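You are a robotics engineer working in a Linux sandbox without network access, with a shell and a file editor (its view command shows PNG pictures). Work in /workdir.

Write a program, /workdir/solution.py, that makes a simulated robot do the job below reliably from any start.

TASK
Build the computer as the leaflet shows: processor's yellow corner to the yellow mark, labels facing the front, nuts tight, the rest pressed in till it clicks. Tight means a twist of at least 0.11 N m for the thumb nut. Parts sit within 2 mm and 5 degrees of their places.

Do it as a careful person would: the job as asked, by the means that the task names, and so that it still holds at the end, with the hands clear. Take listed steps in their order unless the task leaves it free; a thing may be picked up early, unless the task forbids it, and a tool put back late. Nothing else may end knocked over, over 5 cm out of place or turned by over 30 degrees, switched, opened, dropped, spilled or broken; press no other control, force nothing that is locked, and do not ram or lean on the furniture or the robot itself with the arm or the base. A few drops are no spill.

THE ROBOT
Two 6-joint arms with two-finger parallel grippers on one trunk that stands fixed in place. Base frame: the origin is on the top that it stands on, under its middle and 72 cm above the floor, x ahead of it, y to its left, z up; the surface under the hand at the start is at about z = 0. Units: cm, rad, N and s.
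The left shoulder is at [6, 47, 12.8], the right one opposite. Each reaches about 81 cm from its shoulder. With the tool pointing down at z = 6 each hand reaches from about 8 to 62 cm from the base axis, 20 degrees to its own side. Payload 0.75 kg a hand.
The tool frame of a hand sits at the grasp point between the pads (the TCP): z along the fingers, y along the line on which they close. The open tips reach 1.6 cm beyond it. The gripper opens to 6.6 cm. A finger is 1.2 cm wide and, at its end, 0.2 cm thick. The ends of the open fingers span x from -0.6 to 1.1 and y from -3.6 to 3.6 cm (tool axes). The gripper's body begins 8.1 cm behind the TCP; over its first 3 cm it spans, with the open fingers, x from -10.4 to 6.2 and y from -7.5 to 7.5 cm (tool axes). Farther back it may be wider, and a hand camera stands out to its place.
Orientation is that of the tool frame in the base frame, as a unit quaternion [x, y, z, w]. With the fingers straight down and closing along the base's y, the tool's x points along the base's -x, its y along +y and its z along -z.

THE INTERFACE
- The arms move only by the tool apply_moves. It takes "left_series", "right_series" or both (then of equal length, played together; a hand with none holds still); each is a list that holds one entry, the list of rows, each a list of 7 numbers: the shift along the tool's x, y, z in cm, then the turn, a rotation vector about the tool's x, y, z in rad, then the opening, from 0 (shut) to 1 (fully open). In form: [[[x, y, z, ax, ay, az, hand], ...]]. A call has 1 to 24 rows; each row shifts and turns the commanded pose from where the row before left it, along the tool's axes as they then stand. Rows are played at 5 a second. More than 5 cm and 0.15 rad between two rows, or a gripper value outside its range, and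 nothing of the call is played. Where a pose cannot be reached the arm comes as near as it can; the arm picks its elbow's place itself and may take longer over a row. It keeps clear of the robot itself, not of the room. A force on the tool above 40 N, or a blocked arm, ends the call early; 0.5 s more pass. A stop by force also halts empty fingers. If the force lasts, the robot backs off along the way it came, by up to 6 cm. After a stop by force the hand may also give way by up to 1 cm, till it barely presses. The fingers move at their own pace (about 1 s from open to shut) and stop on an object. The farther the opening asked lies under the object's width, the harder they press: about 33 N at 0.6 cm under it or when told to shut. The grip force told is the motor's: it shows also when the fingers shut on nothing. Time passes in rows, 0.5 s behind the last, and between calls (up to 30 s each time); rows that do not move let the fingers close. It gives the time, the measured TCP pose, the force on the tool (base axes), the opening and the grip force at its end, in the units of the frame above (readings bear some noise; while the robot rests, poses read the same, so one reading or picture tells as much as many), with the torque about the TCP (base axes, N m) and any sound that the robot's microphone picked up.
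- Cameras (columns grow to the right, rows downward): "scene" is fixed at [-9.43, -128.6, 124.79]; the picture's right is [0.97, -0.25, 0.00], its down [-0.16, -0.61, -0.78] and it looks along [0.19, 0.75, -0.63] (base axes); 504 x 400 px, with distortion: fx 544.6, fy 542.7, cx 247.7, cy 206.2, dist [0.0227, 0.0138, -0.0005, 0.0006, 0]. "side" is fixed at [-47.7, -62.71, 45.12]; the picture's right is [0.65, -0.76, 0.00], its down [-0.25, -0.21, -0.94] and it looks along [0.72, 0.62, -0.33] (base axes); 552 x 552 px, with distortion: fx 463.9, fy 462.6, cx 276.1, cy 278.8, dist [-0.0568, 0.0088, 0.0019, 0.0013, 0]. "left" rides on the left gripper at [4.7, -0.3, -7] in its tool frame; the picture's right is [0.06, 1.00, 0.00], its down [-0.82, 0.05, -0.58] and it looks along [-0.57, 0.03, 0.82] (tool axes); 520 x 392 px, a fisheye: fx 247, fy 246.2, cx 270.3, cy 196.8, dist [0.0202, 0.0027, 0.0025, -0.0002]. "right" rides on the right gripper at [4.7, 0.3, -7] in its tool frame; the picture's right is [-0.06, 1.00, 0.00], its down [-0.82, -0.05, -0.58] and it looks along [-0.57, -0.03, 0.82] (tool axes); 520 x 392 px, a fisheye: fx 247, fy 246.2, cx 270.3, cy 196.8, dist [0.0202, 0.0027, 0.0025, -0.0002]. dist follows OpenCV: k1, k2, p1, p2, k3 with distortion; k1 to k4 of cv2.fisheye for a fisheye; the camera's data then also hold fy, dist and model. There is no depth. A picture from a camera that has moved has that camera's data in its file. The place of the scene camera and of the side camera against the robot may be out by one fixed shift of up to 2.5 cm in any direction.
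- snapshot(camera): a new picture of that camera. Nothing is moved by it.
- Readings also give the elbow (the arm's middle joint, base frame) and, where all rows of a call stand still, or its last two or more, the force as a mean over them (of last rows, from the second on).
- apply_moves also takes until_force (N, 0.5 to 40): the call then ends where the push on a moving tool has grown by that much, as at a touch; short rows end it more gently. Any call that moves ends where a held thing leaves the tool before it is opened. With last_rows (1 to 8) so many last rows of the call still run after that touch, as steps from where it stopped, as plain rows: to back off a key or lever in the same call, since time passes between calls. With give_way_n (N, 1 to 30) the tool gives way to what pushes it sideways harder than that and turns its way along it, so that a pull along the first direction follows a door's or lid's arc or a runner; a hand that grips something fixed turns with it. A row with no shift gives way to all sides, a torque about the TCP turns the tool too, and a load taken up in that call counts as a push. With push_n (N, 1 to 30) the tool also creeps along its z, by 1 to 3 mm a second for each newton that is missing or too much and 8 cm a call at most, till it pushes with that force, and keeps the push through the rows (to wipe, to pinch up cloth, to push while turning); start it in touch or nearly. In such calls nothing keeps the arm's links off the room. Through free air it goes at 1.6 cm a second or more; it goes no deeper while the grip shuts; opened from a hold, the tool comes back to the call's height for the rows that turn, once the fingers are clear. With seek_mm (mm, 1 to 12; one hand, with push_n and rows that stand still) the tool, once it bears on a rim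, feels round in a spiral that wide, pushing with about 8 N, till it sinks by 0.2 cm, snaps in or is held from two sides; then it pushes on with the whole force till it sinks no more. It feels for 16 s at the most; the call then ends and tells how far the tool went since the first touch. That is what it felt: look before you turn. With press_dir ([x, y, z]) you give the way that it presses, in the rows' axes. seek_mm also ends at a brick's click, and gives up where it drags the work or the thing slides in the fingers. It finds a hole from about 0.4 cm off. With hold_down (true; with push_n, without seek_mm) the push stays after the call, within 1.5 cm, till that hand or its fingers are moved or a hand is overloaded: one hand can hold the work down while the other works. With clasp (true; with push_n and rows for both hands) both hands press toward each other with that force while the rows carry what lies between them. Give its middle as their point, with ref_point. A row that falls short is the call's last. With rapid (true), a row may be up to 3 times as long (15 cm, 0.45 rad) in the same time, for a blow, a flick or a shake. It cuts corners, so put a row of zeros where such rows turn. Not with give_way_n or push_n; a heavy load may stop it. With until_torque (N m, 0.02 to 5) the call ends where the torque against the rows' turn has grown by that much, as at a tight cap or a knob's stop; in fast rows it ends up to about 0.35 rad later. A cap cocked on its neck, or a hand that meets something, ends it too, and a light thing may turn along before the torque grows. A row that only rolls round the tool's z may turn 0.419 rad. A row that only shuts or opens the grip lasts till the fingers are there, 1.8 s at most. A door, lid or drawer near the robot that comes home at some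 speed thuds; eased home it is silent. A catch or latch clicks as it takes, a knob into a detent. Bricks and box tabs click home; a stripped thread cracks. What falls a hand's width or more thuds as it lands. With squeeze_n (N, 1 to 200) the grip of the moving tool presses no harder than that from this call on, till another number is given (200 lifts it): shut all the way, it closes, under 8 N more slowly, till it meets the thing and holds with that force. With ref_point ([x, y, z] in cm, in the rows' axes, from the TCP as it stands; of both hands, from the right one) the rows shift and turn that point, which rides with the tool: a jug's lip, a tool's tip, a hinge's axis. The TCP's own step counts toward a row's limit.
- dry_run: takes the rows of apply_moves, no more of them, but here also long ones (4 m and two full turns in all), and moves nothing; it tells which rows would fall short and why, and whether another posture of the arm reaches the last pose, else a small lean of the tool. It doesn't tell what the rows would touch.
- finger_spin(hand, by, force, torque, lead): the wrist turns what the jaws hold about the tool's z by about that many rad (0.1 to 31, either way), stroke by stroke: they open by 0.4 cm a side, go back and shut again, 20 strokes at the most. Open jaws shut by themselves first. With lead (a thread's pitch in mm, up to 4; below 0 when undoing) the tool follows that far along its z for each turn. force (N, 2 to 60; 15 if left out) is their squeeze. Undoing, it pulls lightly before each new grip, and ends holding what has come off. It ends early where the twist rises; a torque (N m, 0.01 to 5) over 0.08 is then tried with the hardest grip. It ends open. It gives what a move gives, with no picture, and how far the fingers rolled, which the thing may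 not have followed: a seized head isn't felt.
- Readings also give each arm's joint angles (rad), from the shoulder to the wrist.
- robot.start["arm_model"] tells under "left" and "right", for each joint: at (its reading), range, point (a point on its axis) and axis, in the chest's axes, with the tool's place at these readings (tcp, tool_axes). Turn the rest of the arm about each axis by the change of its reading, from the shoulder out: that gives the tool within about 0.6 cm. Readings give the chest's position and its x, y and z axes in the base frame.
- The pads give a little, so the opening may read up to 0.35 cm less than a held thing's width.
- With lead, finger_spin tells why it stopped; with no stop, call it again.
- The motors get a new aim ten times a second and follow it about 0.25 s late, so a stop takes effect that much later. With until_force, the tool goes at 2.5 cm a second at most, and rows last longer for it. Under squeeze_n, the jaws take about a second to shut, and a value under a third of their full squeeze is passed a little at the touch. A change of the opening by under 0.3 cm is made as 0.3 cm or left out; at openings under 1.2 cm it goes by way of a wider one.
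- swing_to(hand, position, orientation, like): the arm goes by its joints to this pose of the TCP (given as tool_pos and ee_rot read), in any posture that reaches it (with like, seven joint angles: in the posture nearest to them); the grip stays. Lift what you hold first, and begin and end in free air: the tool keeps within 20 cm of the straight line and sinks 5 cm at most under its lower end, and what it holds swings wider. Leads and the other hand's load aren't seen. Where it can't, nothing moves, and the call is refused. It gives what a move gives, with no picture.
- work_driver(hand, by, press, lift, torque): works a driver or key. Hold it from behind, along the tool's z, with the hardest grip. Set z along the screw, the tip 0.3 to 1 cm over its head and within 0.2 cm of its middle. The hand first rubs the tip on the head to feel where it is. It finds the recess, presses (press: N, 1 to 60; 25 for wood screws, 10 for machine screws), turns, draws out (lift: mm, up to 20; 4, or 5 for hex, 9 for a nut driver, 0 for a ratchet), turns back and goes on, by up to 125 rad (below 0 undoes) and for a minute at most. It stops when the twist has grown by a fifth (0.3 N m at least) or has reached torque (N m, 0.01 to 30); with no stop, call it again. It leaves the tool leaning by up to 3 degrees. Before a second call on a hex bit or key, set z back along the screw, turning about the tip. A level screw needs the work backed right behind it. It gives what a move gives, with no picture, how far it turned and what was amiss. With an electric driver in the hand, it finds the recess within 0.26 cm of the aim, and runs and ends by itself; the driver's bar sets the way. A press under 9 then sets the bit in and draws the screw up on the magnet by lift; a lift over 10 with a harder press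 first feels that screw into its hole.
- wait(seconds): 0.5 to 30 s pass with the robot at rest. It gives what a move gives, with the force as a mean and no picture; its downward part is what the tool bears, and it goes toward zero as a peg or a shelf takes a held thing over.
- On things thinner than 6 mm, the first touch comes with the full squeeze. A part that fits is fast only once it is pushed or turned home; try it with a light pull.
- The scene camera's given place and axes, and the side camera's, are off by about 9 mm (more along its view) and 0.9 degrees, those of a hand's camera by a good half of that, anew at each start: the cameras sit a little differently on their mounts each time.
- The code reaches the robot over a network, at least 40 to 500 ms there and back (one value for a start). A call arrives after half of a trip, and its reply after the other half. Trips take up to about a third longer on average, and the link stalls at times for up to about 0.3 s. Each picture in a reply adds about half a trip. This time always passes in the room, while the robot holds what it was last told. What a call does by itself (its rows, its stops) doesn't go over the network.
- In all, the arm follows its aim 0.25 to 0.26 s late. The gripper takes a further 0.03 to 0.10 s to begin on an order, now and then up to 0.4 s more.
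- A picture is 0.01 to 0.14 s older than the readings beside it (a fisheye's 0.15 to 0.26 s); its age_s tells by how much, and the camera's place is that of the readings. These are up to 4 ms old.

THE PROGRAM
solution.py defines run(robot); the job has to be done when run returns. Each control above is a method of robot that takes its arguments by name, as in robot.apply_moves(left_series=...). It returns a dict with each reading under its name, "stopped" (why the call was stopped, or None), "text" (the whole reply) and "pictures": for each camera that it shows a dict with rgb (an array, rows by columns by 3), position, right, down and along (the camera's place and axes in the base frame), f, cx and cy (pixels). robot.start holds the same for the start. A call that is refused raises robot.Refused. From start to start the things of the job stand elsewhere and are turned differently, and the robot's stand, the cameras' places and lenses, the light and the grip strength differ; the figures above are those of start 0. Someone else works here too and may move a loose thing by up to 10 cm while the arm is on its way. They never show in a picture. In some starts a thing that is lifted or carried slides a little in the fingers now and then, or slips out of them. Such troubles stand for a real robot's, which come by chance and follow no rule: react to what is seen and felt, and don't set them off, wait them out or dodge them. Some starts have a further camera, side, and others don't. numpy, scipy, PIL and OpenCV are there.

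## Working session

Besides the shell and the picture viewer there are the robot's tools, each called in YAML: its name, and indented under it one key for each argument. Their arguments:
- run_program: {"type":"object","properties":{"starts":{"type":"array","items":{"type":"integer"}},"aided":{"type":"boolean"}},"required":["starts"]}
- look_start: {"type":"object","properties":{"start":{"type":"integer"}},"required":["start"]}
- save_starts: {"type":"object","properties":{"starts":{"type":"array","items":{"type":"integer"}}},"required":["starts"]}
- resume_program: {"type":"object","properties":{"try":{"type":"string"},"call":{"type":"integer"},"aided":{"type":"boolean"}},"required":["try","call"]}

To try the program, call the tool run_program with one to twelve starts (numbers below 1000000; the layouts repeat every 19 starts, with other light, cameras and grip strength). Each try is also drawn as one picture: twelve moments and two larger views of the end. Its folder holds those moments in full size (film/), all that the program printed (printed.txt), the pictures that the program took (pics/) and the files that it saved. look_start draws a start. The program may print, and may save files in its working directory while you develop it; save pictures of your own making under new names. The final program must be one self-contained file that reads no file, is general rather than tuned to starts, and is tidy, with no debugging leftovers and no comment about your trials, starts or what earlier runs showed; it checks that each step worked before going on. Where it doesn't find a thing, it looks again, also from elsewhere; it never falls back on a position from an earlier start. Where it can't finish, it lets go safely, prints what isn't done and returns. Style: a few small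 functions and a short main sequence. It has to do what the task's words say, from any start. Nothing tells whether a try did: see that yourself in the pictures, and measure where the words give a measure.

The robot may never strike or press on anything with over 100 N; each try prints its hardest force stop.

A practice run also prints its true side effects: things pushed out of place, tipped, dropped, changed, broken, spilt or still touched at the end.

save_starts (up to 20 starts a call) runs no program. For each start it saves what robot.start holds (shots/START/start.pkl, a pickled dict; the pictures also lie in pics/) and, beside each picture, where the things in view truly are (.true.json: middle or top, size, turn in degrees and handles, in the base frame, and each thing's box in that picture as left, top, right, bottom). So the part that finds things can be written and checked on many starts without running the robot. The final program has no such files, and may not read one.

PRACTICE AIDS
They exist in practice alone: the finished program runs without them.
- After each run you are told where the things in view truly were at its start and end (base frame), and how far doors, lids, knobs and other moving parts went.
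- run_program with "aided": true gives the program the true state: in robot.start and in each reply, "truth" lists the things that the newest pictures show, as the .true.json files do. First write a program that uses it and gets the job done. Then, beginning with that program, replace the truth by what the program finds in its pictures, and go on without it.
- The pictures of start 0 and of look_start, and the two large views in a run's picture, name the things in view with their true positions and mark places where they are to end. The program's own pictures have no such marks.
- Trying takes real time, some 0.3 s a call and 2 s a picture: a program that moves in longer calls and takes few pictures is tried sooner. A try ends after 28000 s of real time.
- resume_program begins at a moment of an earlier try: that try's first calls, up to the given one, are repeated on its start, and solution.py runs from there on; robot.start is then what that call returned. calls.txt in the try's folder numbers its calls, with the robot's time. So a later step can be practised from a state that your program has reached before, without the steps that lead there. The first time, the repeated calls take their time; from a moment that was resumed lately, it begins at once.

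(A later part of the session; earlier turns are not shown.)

View /workdir/tmp/m.png

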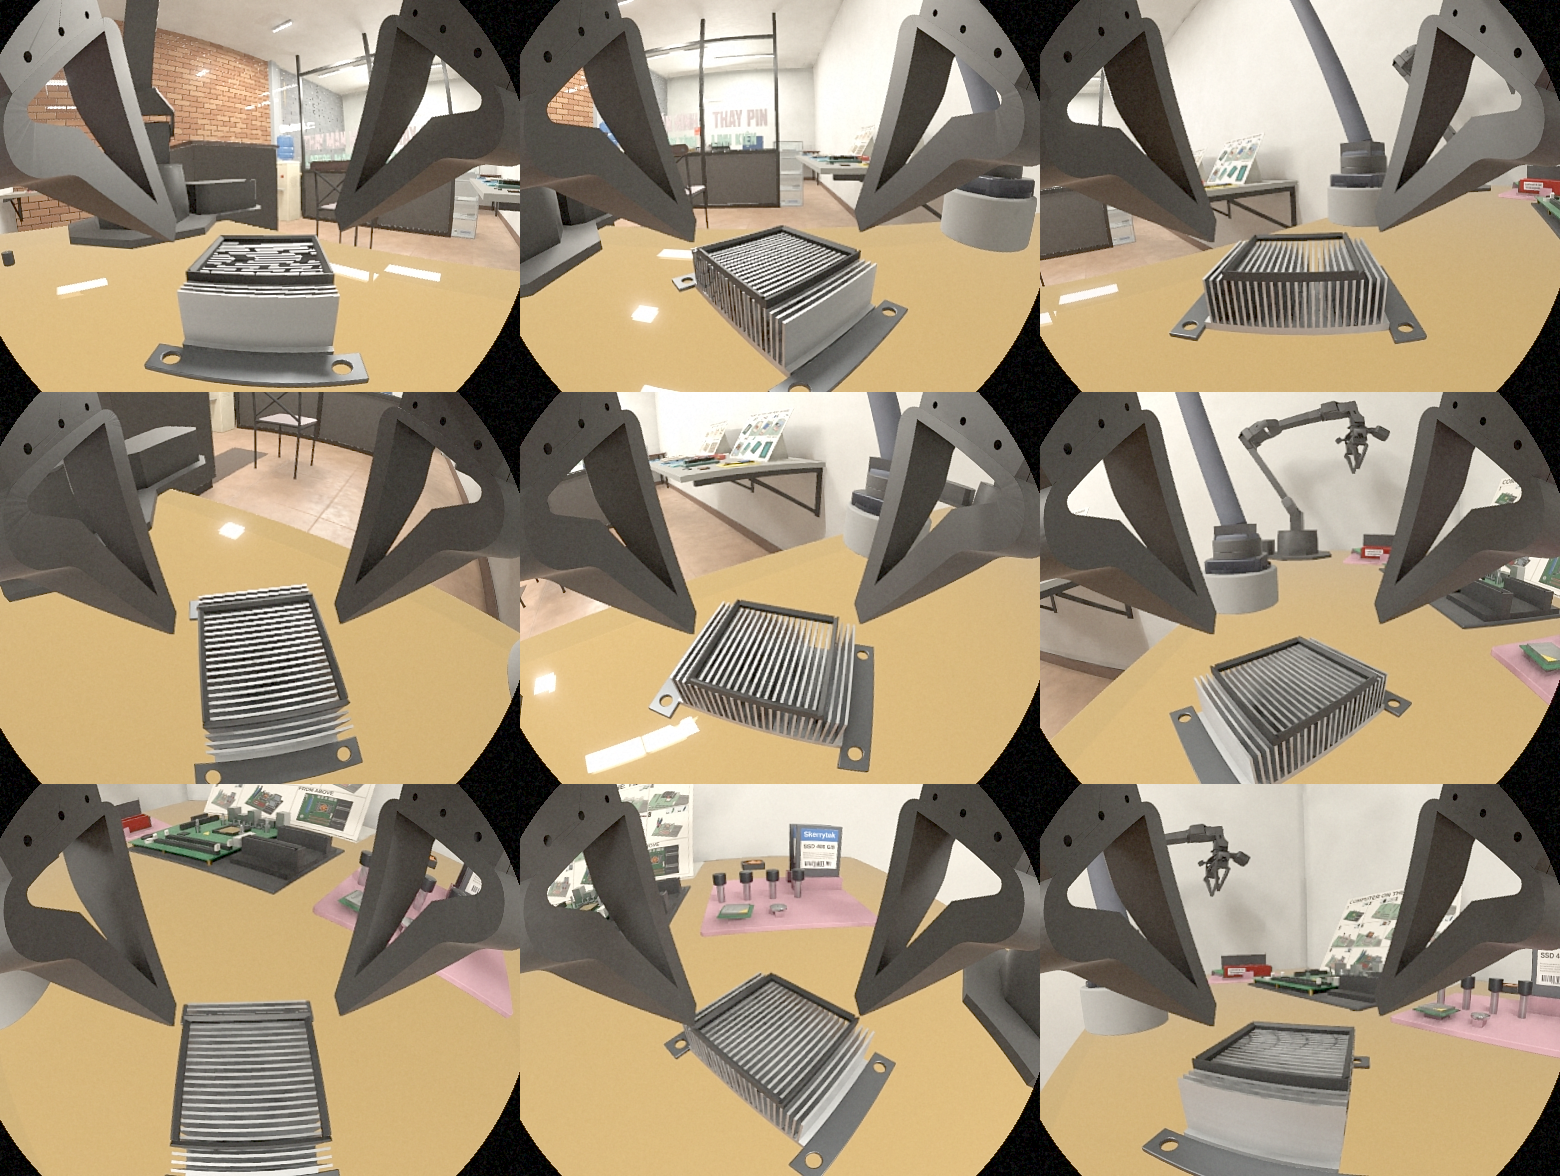

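run_program:
  starts: [82,114,116,100]

```text
start 82: the program ran to its end; ended at 3303 s after 1729 calls; force stops 0; side effects: none; picture: runs/065_start82/film.png
truly, at the start (base frame, cm): processor middle [22.3, -24.5, 1.5], turned -10.0 degrees; heat sink middle [20.5, -47.3, 1.7], turned -179.0 degrees; thumb nut middle [28.3, -22.5, 2.6], turned -90.0 degrees; thumb nut middle [28.3, -26.0, 2.6], turned -90.0 degrees; thumb nut middle [28.3, -29.5, 2.6], turned -90.0 degrees; thumb nut middle [26.3, -39.7, 1.5], turned -125.0 degrees; cooling fan middle [51.1, -35.3, 0.8], turned 138.0 degrees; memory stick middle [28.0, 27.3, 2.3], turned 16.0 degrees; memory stick middle [29.2, 23.0, 2.3], turned 16.0 degrees; graphics card middle [25.3, 37.1, 4.1], turned -74.0 degrees; network card middle [45.4, 24.2, 0.4], turned -76.0 degrees; disk drive middle [32.3, -37.0, 5.6], turned -90.0 degrees; disk drive middle [36.9, -37.0, 5.6], turned -90.0 degrees; coin cell middle [22.2, -29.3, 1.5], turned -90.0 degrees; beeper middle [41.8, -37.1, 0.6], turned 91.0 degrees; mainboard frame middle [28.8, -1.0, 2.5], turned -90.0 degrees
truly, at the end (base frame, cm): processor middle [30.4, -0.2, 2.5], turned -90.0 degrees; heat sink middle [30.4, -0.1, 4.4], turned -90.0 degrees; thumb nut middle [33.4, 4.5, 5.3], turned 87.0 degrees; thumb nut middle [27.4, -4.8, 5.3], turned 175.0 degrees; thumb nut middle [27.4, 4.6, 5.3], turned 49.0 degrees; thumb nut middle [33.4, -4.9, 5.3], turned 58.0 degrees; cooling fan middle [30.4, -0.1, 6.5], turned 90.0 degrees; memory stick middle [20.8, 0.3, 3.9], turned -90.0 degrees; memory stick middle [23.0, 0.3, 3.9], turned -90.0 degrees; graphics card middle [30.6, 9.6, 5.9], turned -90.0 degrees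; network card middle [34.4, 13.5, 5.5], turned -90.0 degrees; disk drive middle [24.6, -11.8, 6.6], turned -90.0 degrees; disk drive middle [32.6, -11.9, 6.6], turned -90.0 degrees; coin cell middle [22.0, 11.9, 2.4], turned 119.0 degrees; beeper middle [20.6, 8.9, 2.6], turned -168.0 degrees; parts holder middle [30.0, -31.0, 1.3], turned -90.0 degrees
processor: trying again, as the right arm was stopped: stopped in row 13 (right hand): the held thing left the tool; the commanded pose is now the measured one
heat sink: trying again, as the heat sink has slid in the fingers
heat sink: trying again, as no way to hold the heat sink
heat sink: trying again, as no way to hold the heat sink
thumb nut: trying again, as the thumb nut did not go in
thumb nut: trying again, as the thumb nut did not go in
All parts are built in.

start 114: the program ran to its end; ended at 2841 s after 1486 calls; force stops 1, the hardest at 43 N; side effects: none; picture: runs/065_start114/film.png
truly, at the start (base frame, cm): processor middle [23.2, -18.5, 1.5], turned -13.0 degrees; heat sink middle [45.1, -31.8, 1.8], turned -60.0 degrees; thumb nut middle [29.3, -16.8, 2.6], turned -93.0 degrees; thumb nut middle [29.2, -20.3, 2.6], turned -93.0 degrees; thumb nut middle [29.0, -23.8, 2.6], turned -93.0 degrees; thumb nut middle [28.8, -27.3, 2.6], turned -93.0 degrees; cooling fan middle [9.3, -20.4, 0.8], turned -150.0 degrees; memory stick middle [27.7, 35.3, 2.3], turned 0.0 degrees; memory stick middle [27.7, 30.8, 2.3], turned 0.0 degrees; graphics card middle [27.8, 45.5, 4.1], turned -90.0 degrees; network card middle [24.3, 41.4, 1.7], turned 160.0 degrees; disk drive middle [32.6, -31.5, 5.6], turned -93.0 degrees; disk drive middle [37.2, -31.7, 5.6], turned -93.0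 degrees; coin cell middle [22.9, -23.3, 1.5], turned -93.0 degrees; beeper middle [14.6, -30.2, 0.6], turned 24.0 degrees; mainboard frame middle [28.8, 4.0, 2.5], turned -90.0 degrees
truly, at the end (base frame, cm): processor middle [30.4, 4.7, 2.5], turned -90.0 degrees; heat sink middle [30.5, 4.9, 4.4], turned -90.0 degrees; thumb nut middle [33.4, 9.5, 5.3], turned -143.0 degrees; thumb nut middle [27.4, 0.1, 5.3], turned 20.0 degrees; thumb nut middle [27.4, 9.5, 5.3], turned 59.0 degrees; thumb nut middle [33.4, 0.1, 5.3], turned -3.0 degrees; cooling fan middle [30.5, 4.9, 6.5], turned 0.0 degrees; memory stick middle [20.8, 5.2, 3.9], turned -90.0 degrees; memory stick middle [23.0, 5.2, 3.9], turned -90.0 degrees; graphics card middle [30.6, 14.5, 5.9], turned -90.0 degrees; network card middle [34.4, 18.4, 5.5], turned -90.0 degrees; disk drive middle [24.6, -6.9, 6.6], turned -90.0 degrees; disk drive middle [32.6, -6.9, 6.6], turned -90.0 degrees; coin cell middle [22.0, 16.8, 2.4], turned -165.0 degrees; beeper middle [20.6, 13.8, 2.6], turned -109.0 degrees; card holder middle [27.7, 38.1, 1.3], turned -90.0 degrees
heat sink: trying again, as the right arm was stopped: stopped in row 11 (right hand): the held thing left the tool; the commanded pose is now the measured one
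network card: trying again, as the network card lies too tightly
All parts are built in.

start 116: the program ran to its end; ended at 2538 s after 1507 calls; force stops 1, the hardest at 42 N; side effects: none; picture: runs/065_start116/film.png
truly, at the start (base frame, cm): processor middle [28.3, -21.1, 1.5], turned -9.0 degrees; heat sink middle [44.1, -20.7, 2.3], turned -76.0 degrees; thumb nut middle [34.2, -19.0, 2.6], turned -89.0 degrees; thumb nut middle [34.3, -22.5, 2.6], turned -89.0 degrees; thumb nut middle [34.3, -26.0, 2.6], turned -89.0 degrees; thumb nut middle [34.3, -29.5, 2.6], turned -89.0 degrees; cooling fan middle [14.3, -18.0, 0.8], turned 150.0 degrees; memory stick middle [26.5, 33.7, 2.3], turned -10.0 degrees; memory stick middle [25.7, 29.3, 2.3], turned -10.0 degrees; graphics card middle [28.3, 43.7, 4.1], turned -100.0 degrees; network card middle [47.1, 13.7, 0.4], turned 90.0 degrees; disk drive middle [38.4, -33.5, 5.6], turned -89.0 degrees; disk drive middle [43.0, -33.5, 5.6], turned -89.0 degrees; coin cell middle [28.2, -25.9, 1.5], turned -89.0 degrees; beeper middle [11.7, -31.3, 0.6], turned -145.0 degrees; mainboard frame middle [33.8, 4.0, 2.5], turned -90.0 degrees
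truly, at the end (base frame, cm): processor middle [35.3, 5.0, 2.5], turned -90.0 degrees; heat sink middle [35.3, 5.0, 4.4], turned 90.0 degrees; thumb nut middle [38.3, 9.7, 5.3], turned 43.0 degrees; thumb nut middle [32.3, 0.3, 5.3], turned -135.0 degrees; thumb nut middle [32.3, 9.7, 5.3], turned 22.0 degrees; thumb nut middle [38.3, 0.3, 5.3], turned -91.0 degrees; cooling fan middle [35.3, 5.0, 6.5], turned 0.0 degrees; memory stick middle [25.7, 5.4, 3.9], turned -90.0 degrees; memory stick middle [27.9, 5.4, 3.9], turned -90.0 degrees; graphics card middle [35.6, 14.7, 5.9], turned -90.0 degrees; network card middle [39.3, 18.6, 5.5], turned -90.0 degrees; disk drive middle [29.5, -6.7, 6.6], turned -90.0 degrees; disk drive middle [37.5, -6.7, 6.6], turned -90.0 degrees; coin cell middle [27.0, 17.0, 2.4], turned -42.0 degrees; beeper middle [25.5, 14.0, 2.6], turned 83.0 degrees; card holder middle [26.9, 36.4, 1.3], turned -100.0 degrees
All parts are built in.

start 100: the program ran to its end; ended at 2776 s after 1581 calls; force stops 0; side effects: none; picture: runs/065_start100/film.png
truly, at the start (base frame, cm): processor middle [27.3, -19.5, 1.5], turned -10.0 degrees; heat sink middle [54.2, -30.0, 1.7], turned 116.0 degrees; thumb nut middle [33.9, -16.3, 1.5], turned -114.0 degrees; thumb nut middle [33.3, -21.0, 2.6], turned -90.0 degrees; thumb nut middle [33.3, -24.5, 2.6], turned -90.0 degrees; thumb nut middle [33.3, -28.0, 2.6], turned -90.0 degrees; cooling fan middle [6.8, -22.0, 0.8], turned -74.0 degrees; memory stick middle [36.5, 33.9, 2.3], turned -5.0 degrees; memory stick middle [36.2, 29.4, 2.3], turned -5.0 degrees; graphics card middle [37.3, 44.0, 4.1], turned -95.0 degrees; network card middle [48.5, 41.7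, 0.8], turned 44.0 degrees; disk drive middle [37.3, -32.0, 5.6], turned -90.0 degrees; disk drive middle [41.9, -32.0, 5.6], turned -90.0 degrees; coin cell middle [27.2, -24.3, 1.5], turned -90.0 degrees; beeper middle [17.1, 3.7, 0.6], turned -113.0 degrees; mainboard frame middle [33.8, 4.0, 2.5], turned -90.0 degrees
truly, at the end (base frame, cm): processor middle [35.6, 4.6, 2.5], turned -90.0 degrees; heat sink middle [35.5, 4.7, 4.4], turned 90.0 degrees; thumb nut middle [38.5, 9.3, 5.3], turned -103.0 degrees; thumb nut middle [32.5, -0.1, 5.3], turned 161.0 degrees; thumb nut middle [32.5, 9.3, 5.3], turned 85.0 degrees; thumb nut middle [38.5, -0.1, 5.3], turned -13.0 degrees; cooling fan middle [35.5, 4.7, 6.5], turned 90.0 degrees; memory stick middle [25.9, 5.1, 3.9], turned -90.0 degrees; memory stick middle [28.1, 5.1, 3.9], turned -90.0 degrees; graphics card middle [35.7, 14.4, 5.9], turned -90.0 degrees; network card middle [39.5, 18.3, 5.5], turned -90.0 degrees; disk drive middle [29.7, -7.1, 6.6], turned -90.0 degrees; disk drive middle [37.7, -7.1, 6.6], turned -90.0 degrees; coin cell middle [27.1, 16.7, 2.4], turned -61.0 degrees; beeper middle [25.7, 13.7, 2.6], turned 130.0 degrees; card holder middle [36.7, 36.7, 1.3], turned -95.0 degrees
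All parts are built in.
```

```bash
cd /workdir; sed -n 1700,1960p solution.py
```

```text
        if force > 8 and np.hypot(*(arm.tool - home)[:2, 3]) > 0.35 + np.hypot(*aside) / 2:
            break
        played = arm.line(shift(*np.multiply(aside, force < 8), height - 0.15) @ home, push=-force * Z)
        force += 4 * (height - (arm.tool - home)[2, 3] < 0.1) if played else 99
    arm.relax(4 * arm.clicked)


def hold(arm, part, at, loose):
    part.put(at, loose, 0.04, loose, 0.015, loose / 3, 0.015, holder=arm, pivot=PAD)
    arm.load, part.proofs = part, []


def close_on(arm, part, number, grasp):
    """Shuts the fingers on a part, which centres it between them; tells whether they hold it."""
    width, at = part.kind.grasps[1][number], held_at(part) if part.holder else part.at
    arm.grip(0)
    if not width - 0.5 < arm.width < width + 0.25:
        arm.grip(arm.width + 1.2)
        return False
    hold(arm, part, from_twist(to_twist(inv(arm.tool @ arm.trim) @ at @ grasp) * (1, 0, 1, 0, 1, 0)) @ inv(grasp), 0.15)
    part.grasp = number
    return True


def withdraw(arm):
    """Backs the open fingers off along their length, or upward where that is not possible."""
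    tool = arm.tool @ arm.trim
    for goal in (tool @ shift(z=-3.5), shift(z=3.5) @ tool, tool @ shift(z=-2)):
        if np.all(np.isfinite(arm.straight(goal))):
            return reach(arm, goal, 1.2, 1)


def let_go(arm, gap):
    """Opens the fingers by a gap a side and backs off; the part is taken to stay where it is."""
    part, at = arm.load, held_at(arm.load)
    arm.grip(arm.width + 0.15 + 2 * gap)
    arm.load = None
    part.put(at, 0.2, 0.05)
    withdraw(arm)


def ease_out(arm, part):
    """Draws a part up out of its slot, rocking it a little toward the middle of the holder; leaning the other way, it would wedge."""
    slot = carry(held_at(part), Z)
    leans = np.outer(np.radians((3.5, 2, 0.5, 2)), np.r_[0, 0, 0, unit(np.cross(Z, part.mat.at[:3, 3] - slot))])
    poses = [shift(*slot + 0.16 * row * Z) @ from_twist(leans[row % 4]) @ shift(*-slot) @ arm.tool for row in range(14)]
    arm.follow(arm.ik(np.repeat(poses, 2, 0)))


def straddle(cell, arm, part, aim):
    """Lowers the open fingers around a part; where their tips come close to what it lies on, they feel their way down onto that."""
    def headroom(tool):
        points = hand_points(tool, arm.width)
        return (points[:, 2] - cell.ground([part]).height(points)).min()

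    grounded = headroom(aim) < 0.1 and carry(aim, TIP)[2] < 0.9
    reach(arm, aim @ shift(z=-1.2), 1.2, 0.12)
    reach(arm, shift(z=0.25 if grounded else -0.05) @ aim, 1.5, 0.07)
    if grounded:
        arm.clicked = False
        press_in(arm, shift(z=-0.2) @ aim @ inv(arm.trim), 4)
        part.put(shift(z=headroom(arm.tool @ arm.trim)) @ part.at, 0.3, 0.05)
    elif part.kind.lands and (arm.tool @ arm.trim - aim)[2, 3] > 0.04:
        reach(arm, shift(z=-0.1) @ aim, 1.5, 0.07)


def pick(cell, arm, part, shots, number, options):
    """Takes a lying part by the numbered grasp and lifts it."""
    grasp, opening = part.kind.grasps[0][number], part.kind.grasps[1][number] + 2 * options.gap[number]
    aim, middle = options.at[number] @ grasp, carry(part.at, part.shape.middle)
    part.tried.append(number)
    cell.clear_away(cell.other(arm))
    arm.grip(opening)
    cell.go(arm, arm.ik(aim @ shift(z=-3)))
    cell.widen(arm)
    part.put(options.at[number], 0.3, 0.05)
    if refine(cell, shots + cell.shoot(arm), part)[1] < 0.45 or np.linalg.norm(carry(part.at, part.shape.middle) - middle) > 0.6:
        raise Trouble(f"the {part.name} is not where it was")
    part.put(min(part.at @ part.kind.alike, key=lambda at: apart(at @ grasp, aim)[1]), 0.3, 0.05)
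    racked = part.mat and part.shape.high[2] > 1 and part.at[2, 2] > 0.8 and part in riders(cell, part.mat, part.mat.at)
    arm.grip(opening)
    straddle(cell, arm, part, part.at @ grasp)
    if not close_on(arm, part, number, grasp):
        withdraw(arm)
        raise Trouble(f"the {part.name} was missed")
    taken = arm.tool @ arm.trim
    if racked:
        ease_out(arm, part)
    arm.line(shift(z=4) @ taken @ inv(arm.trim), 1.0, 0 * Z)
    if (arm.tool @ arm.trim - taken)[2, 3] < 2.6 or (racked and in_place(cell, cell.shoot(arm), part.mat, 15)[0] < 0.4):
        arm.line(taken @ inv(arm.trim), 0.5, 0 * Z)
        let_go(arm, options.gap[number])
        raise Trouble(f"the {part.name} is stuck")
    part.tried.pop()
    measure_held(cell, part, [arm], keep=True)


def search_hand(cell, shots, part):
    """Tries where a part may have slid to between the pads."""
    evidence, tool = [Evidence(shot, staged(shot, known(cell, [part]))) for shot in shots], part.holder.tool @ part.holder.trim
    slides = [tool @ shift(*PAD + RANDOM.normal(size=3) * (0.5, 0, 0.5)) @ turn(1, RANDOM.normal() * 12) @ shift(*-PAD) @ part.at for _ in range(300)]
    off = to_twist(shift(*-PAD) @ inv(tool) @ match(evidence, part.shape, np.array(slides), 0.2, 0.04)[0] @ inv(part.at) @ shift(*PAD))
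    return shift(*PAD) @ from_twist(off * (1, 0, 1, 0, 1, 0)) @ shift(*-PAD) @ part.at


def measure_held(cell, part, arms, keep=False):
    """Measures how a part sits in the hand, also by the pictures kept of it unless it has slid since; gives the new ones."""
    arm, shots = part.holder, cell.shoot(*arms)
    if arm.width < part.kind.grasps[1][part.grasp] - 0.5:
        raise Trouble(f"the {part.name} has slipped out")

    def test(reaches):
        return hits([outline for outline in measure(cell, part.proofs + shots, part, reaches) if outline.shot in shots], part)

    found, at = test((7, 4, 3, 2)), part.at
    for search in (False, True):
        if found.mean() < 0.6:
            steady = dict(vars(part))
            hold(arm, part, search_hand(cell, shots, part) if search else at, 0.4)
            slid = test((12, 7, 4, 3, 2))
            if slid.sum() < 1.25 * found.sum() + 12:
                vars(part).update(steady)
                slid = test((3, 2))
            found = slid
    part.proofs += shots * keep
    if found.mean() < 0.25 and len(found) > 60:
        raise Trouble(f"the {part.name} is not seen in the hand")
    return shots


def watch(cell, part, shunned=()):
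    """Takes the free hand to where its camera tells most of a held part."""
    arm, watcher, foot = part.holder, cell.other(part.holder), held_at(part)[None, :3, 3]
    choices = np.concatenate([cell.viewpoints(watcher, foot, near, near + 8, cell.figure(arm) + list(shunned), 30, 15) for near in (13, 21, 29)])
    cell.go(watcher, telling(cell, watcher, part, choices, insight(cell, arm, None, part)))
    cell.widen(watcher)


def inspect(cell, part):
    """Measures a held part afresh, over the bare table."""
    arm = part.holder
    cell.clear_away(cell.other(arm))
    cell.go(arm, arm.ik(shift(z=4) @ resting(cell, part) @ inv(part.at)))
    watch(cell, part)
    hold(arm, part, part.at, 0.3)
    measure_held(cell, part, cell.arms, keep=True)
    cell.clear_away(cell.other(arm))


def hand_over(cell, part, number):
    """Passes the held part to the other hand, which takes it by the numbered grasp."""
    giver, taker = part.holder, cell.other(part.holder)
    grasp, width = (column[number] for column in part.kind.grasps[:2])
    at = meeting(cell, part, giver, inv(part.at), grasp)
    if at is None:
        raise Trouble(f"no place to pass the {part.name} on")
    cell.clear_away(taker)
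    cell.go(giver, giver.ik(at @ inv(part.at)))
    taker.grip(width + 2.4)
    cell.go(taker, taker.ik(held_at(part) @ grasp @ shift(z=-5)))
    for back, gap, exact in ((2.2, 1.2, 0.15), (0, 0.7, 0.1)):
        measure_held(cell, part, cell.arms)
        taker.grip(width + 2 * gap)
        reach(taker, held_at(part) @ grasp @ shift(z=-back), 1.2, exact)
    if not close_on(taker, part, number, grasp):
        withdraw(taker)
        raise Trouble(f"the {part.name} was missed in passing it on")
    giver.load = None
    giver.grip(giver.width + 1.4)
    withdraw(giver)
    measure_held(cell, part, cell.arms, keep=True)


def set_down(cell, part, at, gap):
    """Stands the held part on the table."""
    arm, tool = part.holder, at @ inv(part.at)
    cell.go(arm, arm.ik(shift(z=2.5) @ tool))
    reach(arm, shift(z=0.7) @ tool, 1.2, 0.2)
    arm.line(tool, 0.4, -2 * Z)
    let_go(arm, gap)
    part.grasp = part.grasp if at[2, 2] > 0.96 else None


def drag(cell, part, arm, tool, move):
    """Slides a part along the table, under the shut fingertips."""
    cell.clear_away(cell.other(arm))
    arm.grip(0)
    cell.go(arm, arm.ik(shift(z=3) @ tool))
    reach(arm, shift(z=0.5) @ tool, 1.0, 0.2)
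    for goal, step in ((tool, 0.3), (shift(*move) @ tool, 0.7)):
        arm.line(shift(z=-0.1) @ goal, step, -8 * Z)
    arm.relax()
    withdraw(arm)
    part.put(shift(*0.7 * move) @ part.at, 1, 0.2)


def make_room(cell, part):
    """Drags a part free that lies too tightly to be taken well, once the others of its step have had their turn; tells whether it did."""
    if part.holder or (part.at[2, 2] > 0.8 and not part.kind.stands) or pick_cost(cell, part, part.at) < 7:
        return False
    if part.attempts == 1:
        raise Trouble(f"the {part.name} lies too tightly")
    if way := drag_way(cell, part):
        drag(cell, part, *way)
    return bool(way)


# ---------------------------------------------------------------- fitting parts

def check_hold(part, planned):
    """Makes sure that a part sits in the hand about as by the planned grasp."""
    slide, angle = apart(planned @ shift(*TIP), inv(part.at) @ shift(*TIP))
    if slide > 0.8 or angle > 11:
        raise Trouble(f"the {part.name} has slid in the fingers")


def line_up(cell, part, seat, planned):
    """Brings a held part right over its seat (in the board's frame), watched by both cameras."""
    arm, over = part.holder, lambda height: shift(z=part.kind.entry + height) @ cell.board.at @ seat @ inv(part.at)
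    cell.go(arm, arm.ik(over(1.6)))
    watch(cell, part, cell.figure(arm, arm.ik(over(-part.kind.entry))))
    for attempt in range(6):
        shots = measure_held(cell, part, cell.arms)
        if not attempt and find_again(cell, shots, cell.board):
            raise Trouble("the board has been moved")
        check_hold(part, planned)
        off = to_twist(inv(over(0.35) @ part.at) @ held_at(part))
        if attempt and np.hypot(*off[:2]) < 0.05 + 0.01 * attempt and np.linalg.norm(off[3:]) < 0.015 + 0.002 * attempt:
            break
        reach(arm, over(0.35), 1.0)


def enter(arm, part, home):
    """Lowers a held part into the mouth of its socket, anew while it comes down aside."""
    for attempt in range(4):
        if attempt:
            reach(arm, shift(z=part.kind.entry + 0.35) @ home @ arm.trim, 1.0)
        arm.line(shift(z=max(part.kind.entry - 0.4, 0)) @ home, 0.5, 0 * Z)
        if arm.clicked or np.hypot(*(arm.tool - home)[:2, 3]) < part.kind.funnel + 0.02 * attempt:
            break


def insert(cell, part, seat):
    """Pushes a lined-up part in as far as the hold allows, feeling to both sides for a narrow slot; takes it back if it stands on the rim."""
    arm, entry = part.holder, part.kind.entry
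    arm.clicked = False
    for aside in (0, -0.03, 0.05, -0.08) if part.shape is MEMORY else (0,):
        home = cell.board.at @ shift(aside) @ seat @ inv(arm.trim @ part.at)
        enter(arm, part, home)
        press_in(arm, home, part.kind.push)
        if arm.clicked or entry < 0.5:
            return
    if part.kind.push > 12:
        measure_held(cell, part, cell.arms)
    off = to_twist(inv(cell.board.at @ seat) @ held_at(part))
    if off[2] > entry - 0.17 or (part.shape is MEMORY and (part.attempts < 5 or abs(off[0]) > 0.13)):
        reach(arm, shift(z=1.5) @ arm.tool @ arm.trim, 1.0, 1)
        raise Trouble(f"the {part.name} did not go in")


def deliver(cell, part, shots):
```

```bash
cd /workdir; sed -n 1960,2189p solution.py
```

```text
def deliver(cell, part, shots):
    """Takes a part to its seat and fastens it, or takes it one leg nearer; tells whether it is fast."""
    if make_room(cell, part):
        return False
    plan, final = next_leg(cell, part)
    planned = part.grasps[0][plan.chain[-1][1]]
    if not part.holder:
        pick(cell, plan.chain[0][0], part, shots, plan.chain[0][1], plan.pick)
    for _, number in plan.chain[1:]:
        hand_over(cell, part, number)
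    check_hold(part, planned)
    if not final:
        set_down(cell, part, plan.goal, plan.gap)
        return False
    seat = inv(cell.board.at) @ plan.goal
    line_up(cell, part, seat, planned)
    arm, part.presses = part.holder, 0
    insert(cell, part, seat)
    let_go(arm, plan.gap)
    return (arm.clicked and part.kind.presser is not None) or (part.kind.stands and fasten(cell, part))


def hover(cell, part, tools, width, rise):
    """Takes the better placed hand, open, to just above the best of some tool poses (part's frame); gives the arm and that pose."""
    poses = (seating(cell, part) @ part.kind.alike)[:, None] @ tools
    poses = shift(z=np.clip(offset(cell, part)[1], 0, part.kind.entry)) @ poses[poses[..., 2, 2] < -0.85]
    costs = [access(cell, arm, cell.board.at @ poses, np.full(len(poses), width), cell.ground([part]), rise)[0] + 10 * poses[:, 2, 2] for arm in cell.arms]
    side, number = np.unravel_index(np.argmin(costs), np.shape(costs))
    if not np.isfinite(costs[side][number]):
        raise Trouble(f"no way to get at the {part.name}")
    arm = cell.arms[side]
    cell.clear_away(cell.other(arm))
    cell.go(arm, arm.ik(shift(z=rise) @ cell.board.at @ poses[number]))
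    cell.widen(arm)
    shots = cell.shoot(arm)
    measure(cell, shots, None, (8, 5, 3, 2))
    if find_again(cell, shots, cell.board):
        raise Trouble("the board has been moved")
    return arm, cell.board.at @ poses[number]


def press_home(cell, part):
    """Presses a part that lies in its socket with two fingertips; tells whether it clicked, and cannot have done so leaning."""
    spot, axis, spread = part.kind.presser
    arm, aim = hover(cell, part, pose(np.roll(np.eye(3), axis - 1, 0), spot + 0.4 * Z) @ SWIVELS @ shift(*-TIP), spread, 2.8)
    aside = (carry(part.at, spot) - carry(cell.board.at @ seating(cell, part), spot))[:2]
    arm.grip(spread)
    reach(arm, shift(*aside) @ aim, 1.0, 0.1)
    arm.clicked = False
    arm.line(shift(z=-0.4) @ arm.tool, 0.5, 0 * Z)
    press_in(arm, shift(z=part.seat[2, 3] + spot[2] - carry(aim, TIP)[2]) @ aim @ inv(arm.trim), 32, aside)
    withdraw(arm)
    part.presses += 1 + arm.clicked
    return arm.clicked and part.kind.stands


STROKE, FREE_TURN = 2.85, 33                    # rad: the wrist's roll to either side, and how far a nut turns well short of its seat
NUT_GRIP, NUT_OFFSET, NUT_CLEAR = 3.15, 0.28, 3.1   # cm: the tips' height on a nut, its distance from the roll axis in a firm grip, the opening


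def take_nut(arm, aim, squeeze):
    """Winds the open hand back, high enough to clear the heat sink, and grips the head of a nut anew."""
    arm.grip(NUT_CLEAR)
    if (arm.tool - aim)[2, 3] < -0.24:
        arm.line(shift(z=0.3) @ arm.tool)
    arm.roll(-STROKE)
    for attempt in range(2):
        off = (arm.tool - aim)[:3, 3]
        if attempt or np.hypot(*off[:2]) > 0.16 or abs(off[2]) > 0.35:
            reach(arm, aim, 1.0, 0.09)
        arm.grip(0, squeeze_n=squeeze)
        if 1.55 < arm.width < 2.0 and abs((arm.tool - aim)[2, 3]) < 0.5:
            return
        arm.grip(NUT_CLEAR)
    raise Trouble("the thumb nut was missed")


def run_down(arm, part, head):
    """Turns a nut by one stroke: quickly, or near its seat slowly and in a firm grip. Tells whether it met the seat."""
    near = part.turned > FREE_TURN
    take_nut(arm, head @ shift(x=-0.15 if near else -0.1), 200 if near else 22)
    arm.line(shift(z=-0.06) @ arm.tool, push=-2 * Z)
    if near:
        free = all(arm.roll(angle, 0.135, 2, until_torque=0.06) and arm.twist() < 0.12 for angle in (0, STROKE))
    else:
        free = arm.roll(STROKE, until_torque=0.06)
    part.turned += arm.read[5] + STROKE
    if arm.width < 1.5:
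        raise Trouble("the thumb nut slipped from the fingers")
    arm.relax()
    return not free


def twist_tight(arm):
    """Turns a seated nut on slowly, till the fingers slip on it; gives the twist (N m) that it took, less the wrist's friction."""
    twists = []
    for _ in range(9):
        arm.roll(arm.aim[5] + 0.08, 0.03, 2)
        twists.append(arm.twist() - 0.035)
    return np.sort(twists)[-3:].mean()


def tighten(cell, part):
    """Takes a nut that stands on its stud from straight above and turns it, stroke by stroke; tells whether it is tight."""
    arm, aim = hover(cell, part, shift(z=NUT_GRIP) @ np.array([turn(1, 0), turn(1, 3)]) @ DOWN @ shift(z=-TIP[2]), 1.77, 1.9)
    aim, travel, arm.trim = aim @ inv(arm.trim), aim[2, 3] - part.seat[2, 3] - NUT_GRIP - TIP[2], np.eye(4)
    aim = aim @ turn(2, np.degrees(arm.offset.value[5] - STROKE - arm.ik(aim)[5]))
    arm.grip(NUT_CLEAR)
    arm.roll(-STROKE)
    reach(arm, shift(z=1.4) @ aim, 1.0, 0.14)
    seated, firm = False, 0
    try:
        for _ in range(20):
            head = shift(z=-min(0.0105 * part.turned, travel)) @ aim
            if not seated:
                seated = run_down(arm, part, head)
                continue
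            take_nut(arm, head @ shift(x=-NUT_OFFSET), 200)
            twist = twist_tight(arm)
            if arm.width < 1.5:
                raise Trouble("the thumb nut slipped from the fingers")
            seated, firm = twist > 0.06, firm + (twist > 0.125)
            if firm == 2:
                break
        part.turned *= seated
        return seated and firm > 0
    finally:
        arm.grip(NUT_CLEAR, squeeze_n=200)
        withdraw(arm)


def fasten(cell, part):
    """Presses or screws home a part that lies loose at its seat; tells whether that was done."""
    return tighten(cell, part) if part.shape is NUT else part.kind.presser and press_home(cell, part)


def seating(cell, part):
    """The seat of a part in the board's frame, turned as the part lies."""
    return min(part.seat @ part.kind.alike, key=lambda seat: apart(cell.board.at @ seat, part.at)[1])


def offset(cell, part):
    """How a lying part is off its seat: sideways and upward (cm) and in angle (degrees)."""
    off = inv(cell.board.at @ seating(cell, part)) @ part.at
    return np.hypot(*off[:2, 3]), off[2, 3], np.degrees(np.arccos(min(off[2, 2], 1))) if part.kind.alike is ROUND else apart(off, np.eye(4))[1]


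def advance(cell, part):
    """Takes the next step with a part, by where it is; tells whether it is built in."""
    if part.holder:
        inspect(cell, part)
        return deliver(cell, part, None)
    if part.turned:
        return tighten(cell, part)
    shots = pinpoint(cell, part)
    if part.shape is BEEPER and not part.presses:
        tell_ends(cell, part, shots)
    aside, up, angle = offset(cell, part)
    if part.kind.play:
        return np.all(np.less((aside, up, angle), part.kind.play)) or deliver(cell, part, shots)
    if part.presses > 1 and part.kind.presser and np.all(np.less((aside, up, angle), (0.2, 0.15, 5) if part.kind.stands else (0.3, 0.2, 4))):
        return True
    jammed = part.presses > 1 and up > 0.2 and part.shape is not COIN
    fits = aside < (0.7 if part.shape is COIN else 0.35) and up < part.kind.entry + 0.2 and angle < (10 if part.kind.stands else 4)
    return fasten(cell, part) if fits and not jammed else deliver(cell, part, shots)


def recover(cell):
    """Notes what has been lost from the hands, and backs them off from what they are close to."""
    for arm in cell.arms:
        part = arm.load
        if part and (arm.lost or arm.width < part.kind.grasps[1][part.grasp] - 0.5):
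            part.put(shift(*held_at(part)[:2, 3]), 1)
            arm.load = None
        arm.lost = False
        if cell.room(arm, arm.joints[None], cell.ground()) < 1:
            with contextlib.suppress(Trouble):
                reach(arm, shift(z=2) @ arm.tool @ arm.trim, 1.0, 1) if arm.load else withdraw(arm)


def merge(cell, part):
    """Counts a part as a piece of the board. The heat sink has some play on its studs, and the fan's seat goes with it."""
    at = seating(cell, part)
    if part.shape is SINK:
        at = at @ level(inv(cell.board.at @ at) @ part.at)
        next(fan for fan in cell.parts if fan.shape is FAN).seat = at @ shift(z=SINK_TOP)
    cell.board.shape, part.base = Shape(*cell.board.shape.solids, *[solid.moved(at) for solid in part.shape.solids]), None


def build(cell, step):
    """Builds in the parts of one step. One that cannot be taken waits for the others."""
    while step:
        part = step[0]
        part.attempts += 1
        if part.attempts > 14:
            raise Trouble(f"the {part.name} could not be built in")
        try:
            if part.holder and part.attempts % 4 == 0 and part.kind.stands:
                set_down(cell, part, resting(cell, part), 0.5)
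            if advance(cell, part):
                merge(cell, step.pop(0))
        except (Trouble, ValueError) as trouble:
            print(f"{part.name}: trying again, as {trouble}")
            recover(cell)
            if not part.holder and part not in riders(cell, cell.board, cell.board.at):
                step.append(step.pop(0))


def retire(cell):
    """Empties both hands and takes them out of the way."""
    for arm in cell.arms:
        with contextlib.suppress(Trouble):
            if arm.load:
                set_down(cell, arm.load, resting(cell, arm.load), 0.5)
            cell.clear_away(arm)
            cell.widen(arm)


# ---------------------------------------------------------------- the job

def run(robot):
    cell = Cell(robot)
    try:
        survey(cell)
        for step in cell.steps:
            build(cell, step)
        print("All parts are built in.")
    except (Trouble, robot.Refused) as trouble:
        print(f"Stopping, as {trouble}. Not built in: {', '.join(part.name for step in cell.steps for part in step)}.")
    retire(cell)
```

```bash
cd /workdir; head -5 runs/065_start114/calls.txt | cut -c1-300; for r in 114 116 82; do echo == $r; grep -n -i -E "stop|force|left the" runs/065_start$r/calls.txt | grep -v until_ | cut -c1-260 | head; done; cat dev/pj.py
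```

```text
1 3.8 s apply_moves
2 6.4 s apply_moves
3 7.6 s wait
4 8.0 s snapshot
5 14.5 s apply_moves
== 114
== 116
== 82
"""shots from a run's pics + json (built-file runs)"""
from lab import *
from work import *
import json,glob
from PIL import Image
np.set_printoptions(linewidth=250,suppress=True,precision=2)
def cell_for(run):
    start=pickle.load(open('/workdir/shots/7/start.pkl','rb'))
    for side in('left','right'):
        j=json.load(open(sorted(glob.glob(f'/workdir/runs/{run}/pics/*_{side}.json'))[0]));start['pictures'][side].update({k:j[k] for k in('f','fy','cx','cy','dist')})
    class F: pass
    F.start=start;return Cell(F)
def shot_of(cell,run,name,width=6.6):
    j=json.load(open(f'/workdir/runs/{run}/pics/{name}.json'));side=name.split('_')[1];arm=cell.arms[side=='right']
    cam=pose(Rotation.from_matrix(np.array([j[k] for k in('right','down','along')]).T).as_matrix(),j['position'])
    arm.read=arm.ik(cam@inv(arm.mount));arm.width=width
    o=cell.other(arm);o.read=o.ik(park(o))
    return Shot(side,{a.side:Stance(a) for a in cell.arms}).expose(dict(rgb=np.array(Image.open(f'/workdir/runs/{run}/pics/{name}.png').convert('RGB'))))
def settle(cell,run,names,board):
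    cell.board.put(board,1e-3);furnish(cell,board);S=[]
    for n in names:
        s=shot_of(cell,run,n);at=sight_board(cell,s)
        if at is not None and align(cell,s,at): S.append(s)
    calibrate(cell,S,[cell.board]);return S
if __name__=='__main__':
    run='048_start26';cell=cell_for(run)
    first=sorted((os.path.basename(f)[:-4] for f in glob.glob(f'/workdir/runs/{run}/pics/*.png')),key=lambda n:int(n.split('_')[0]))
    names=[n for n in first if 'right' in n][:5]+[n for n in first if 'left' in n][:5]
    S=settle(cell,run,names,shift(33.8,4));print(len(S));cell.board.put(shift(33.6,3.8),1e-3)
    for p in cell.parts[:11]: p.put(cell.board.at@p.seat,1e-3)
    ims=[]
    for n in '1183_left 1230_right 1260_left 1541_right 1582_left 1646_left 1651_left 1652_right'.split():
        s=shot_of(cell,run,n);s.stances[s.side].error=Guess(.3,.02)
        fit([s],known(cell),[cell.board,cell.parts[3],cell.parts[8]],stance_errors([s]),(8,5,3,2))
        ims.append(view(s,(27,5,3.5),7.5,cell.parts[9:11],n=400,others=[cell.board]))
    tile(ims,4)
```

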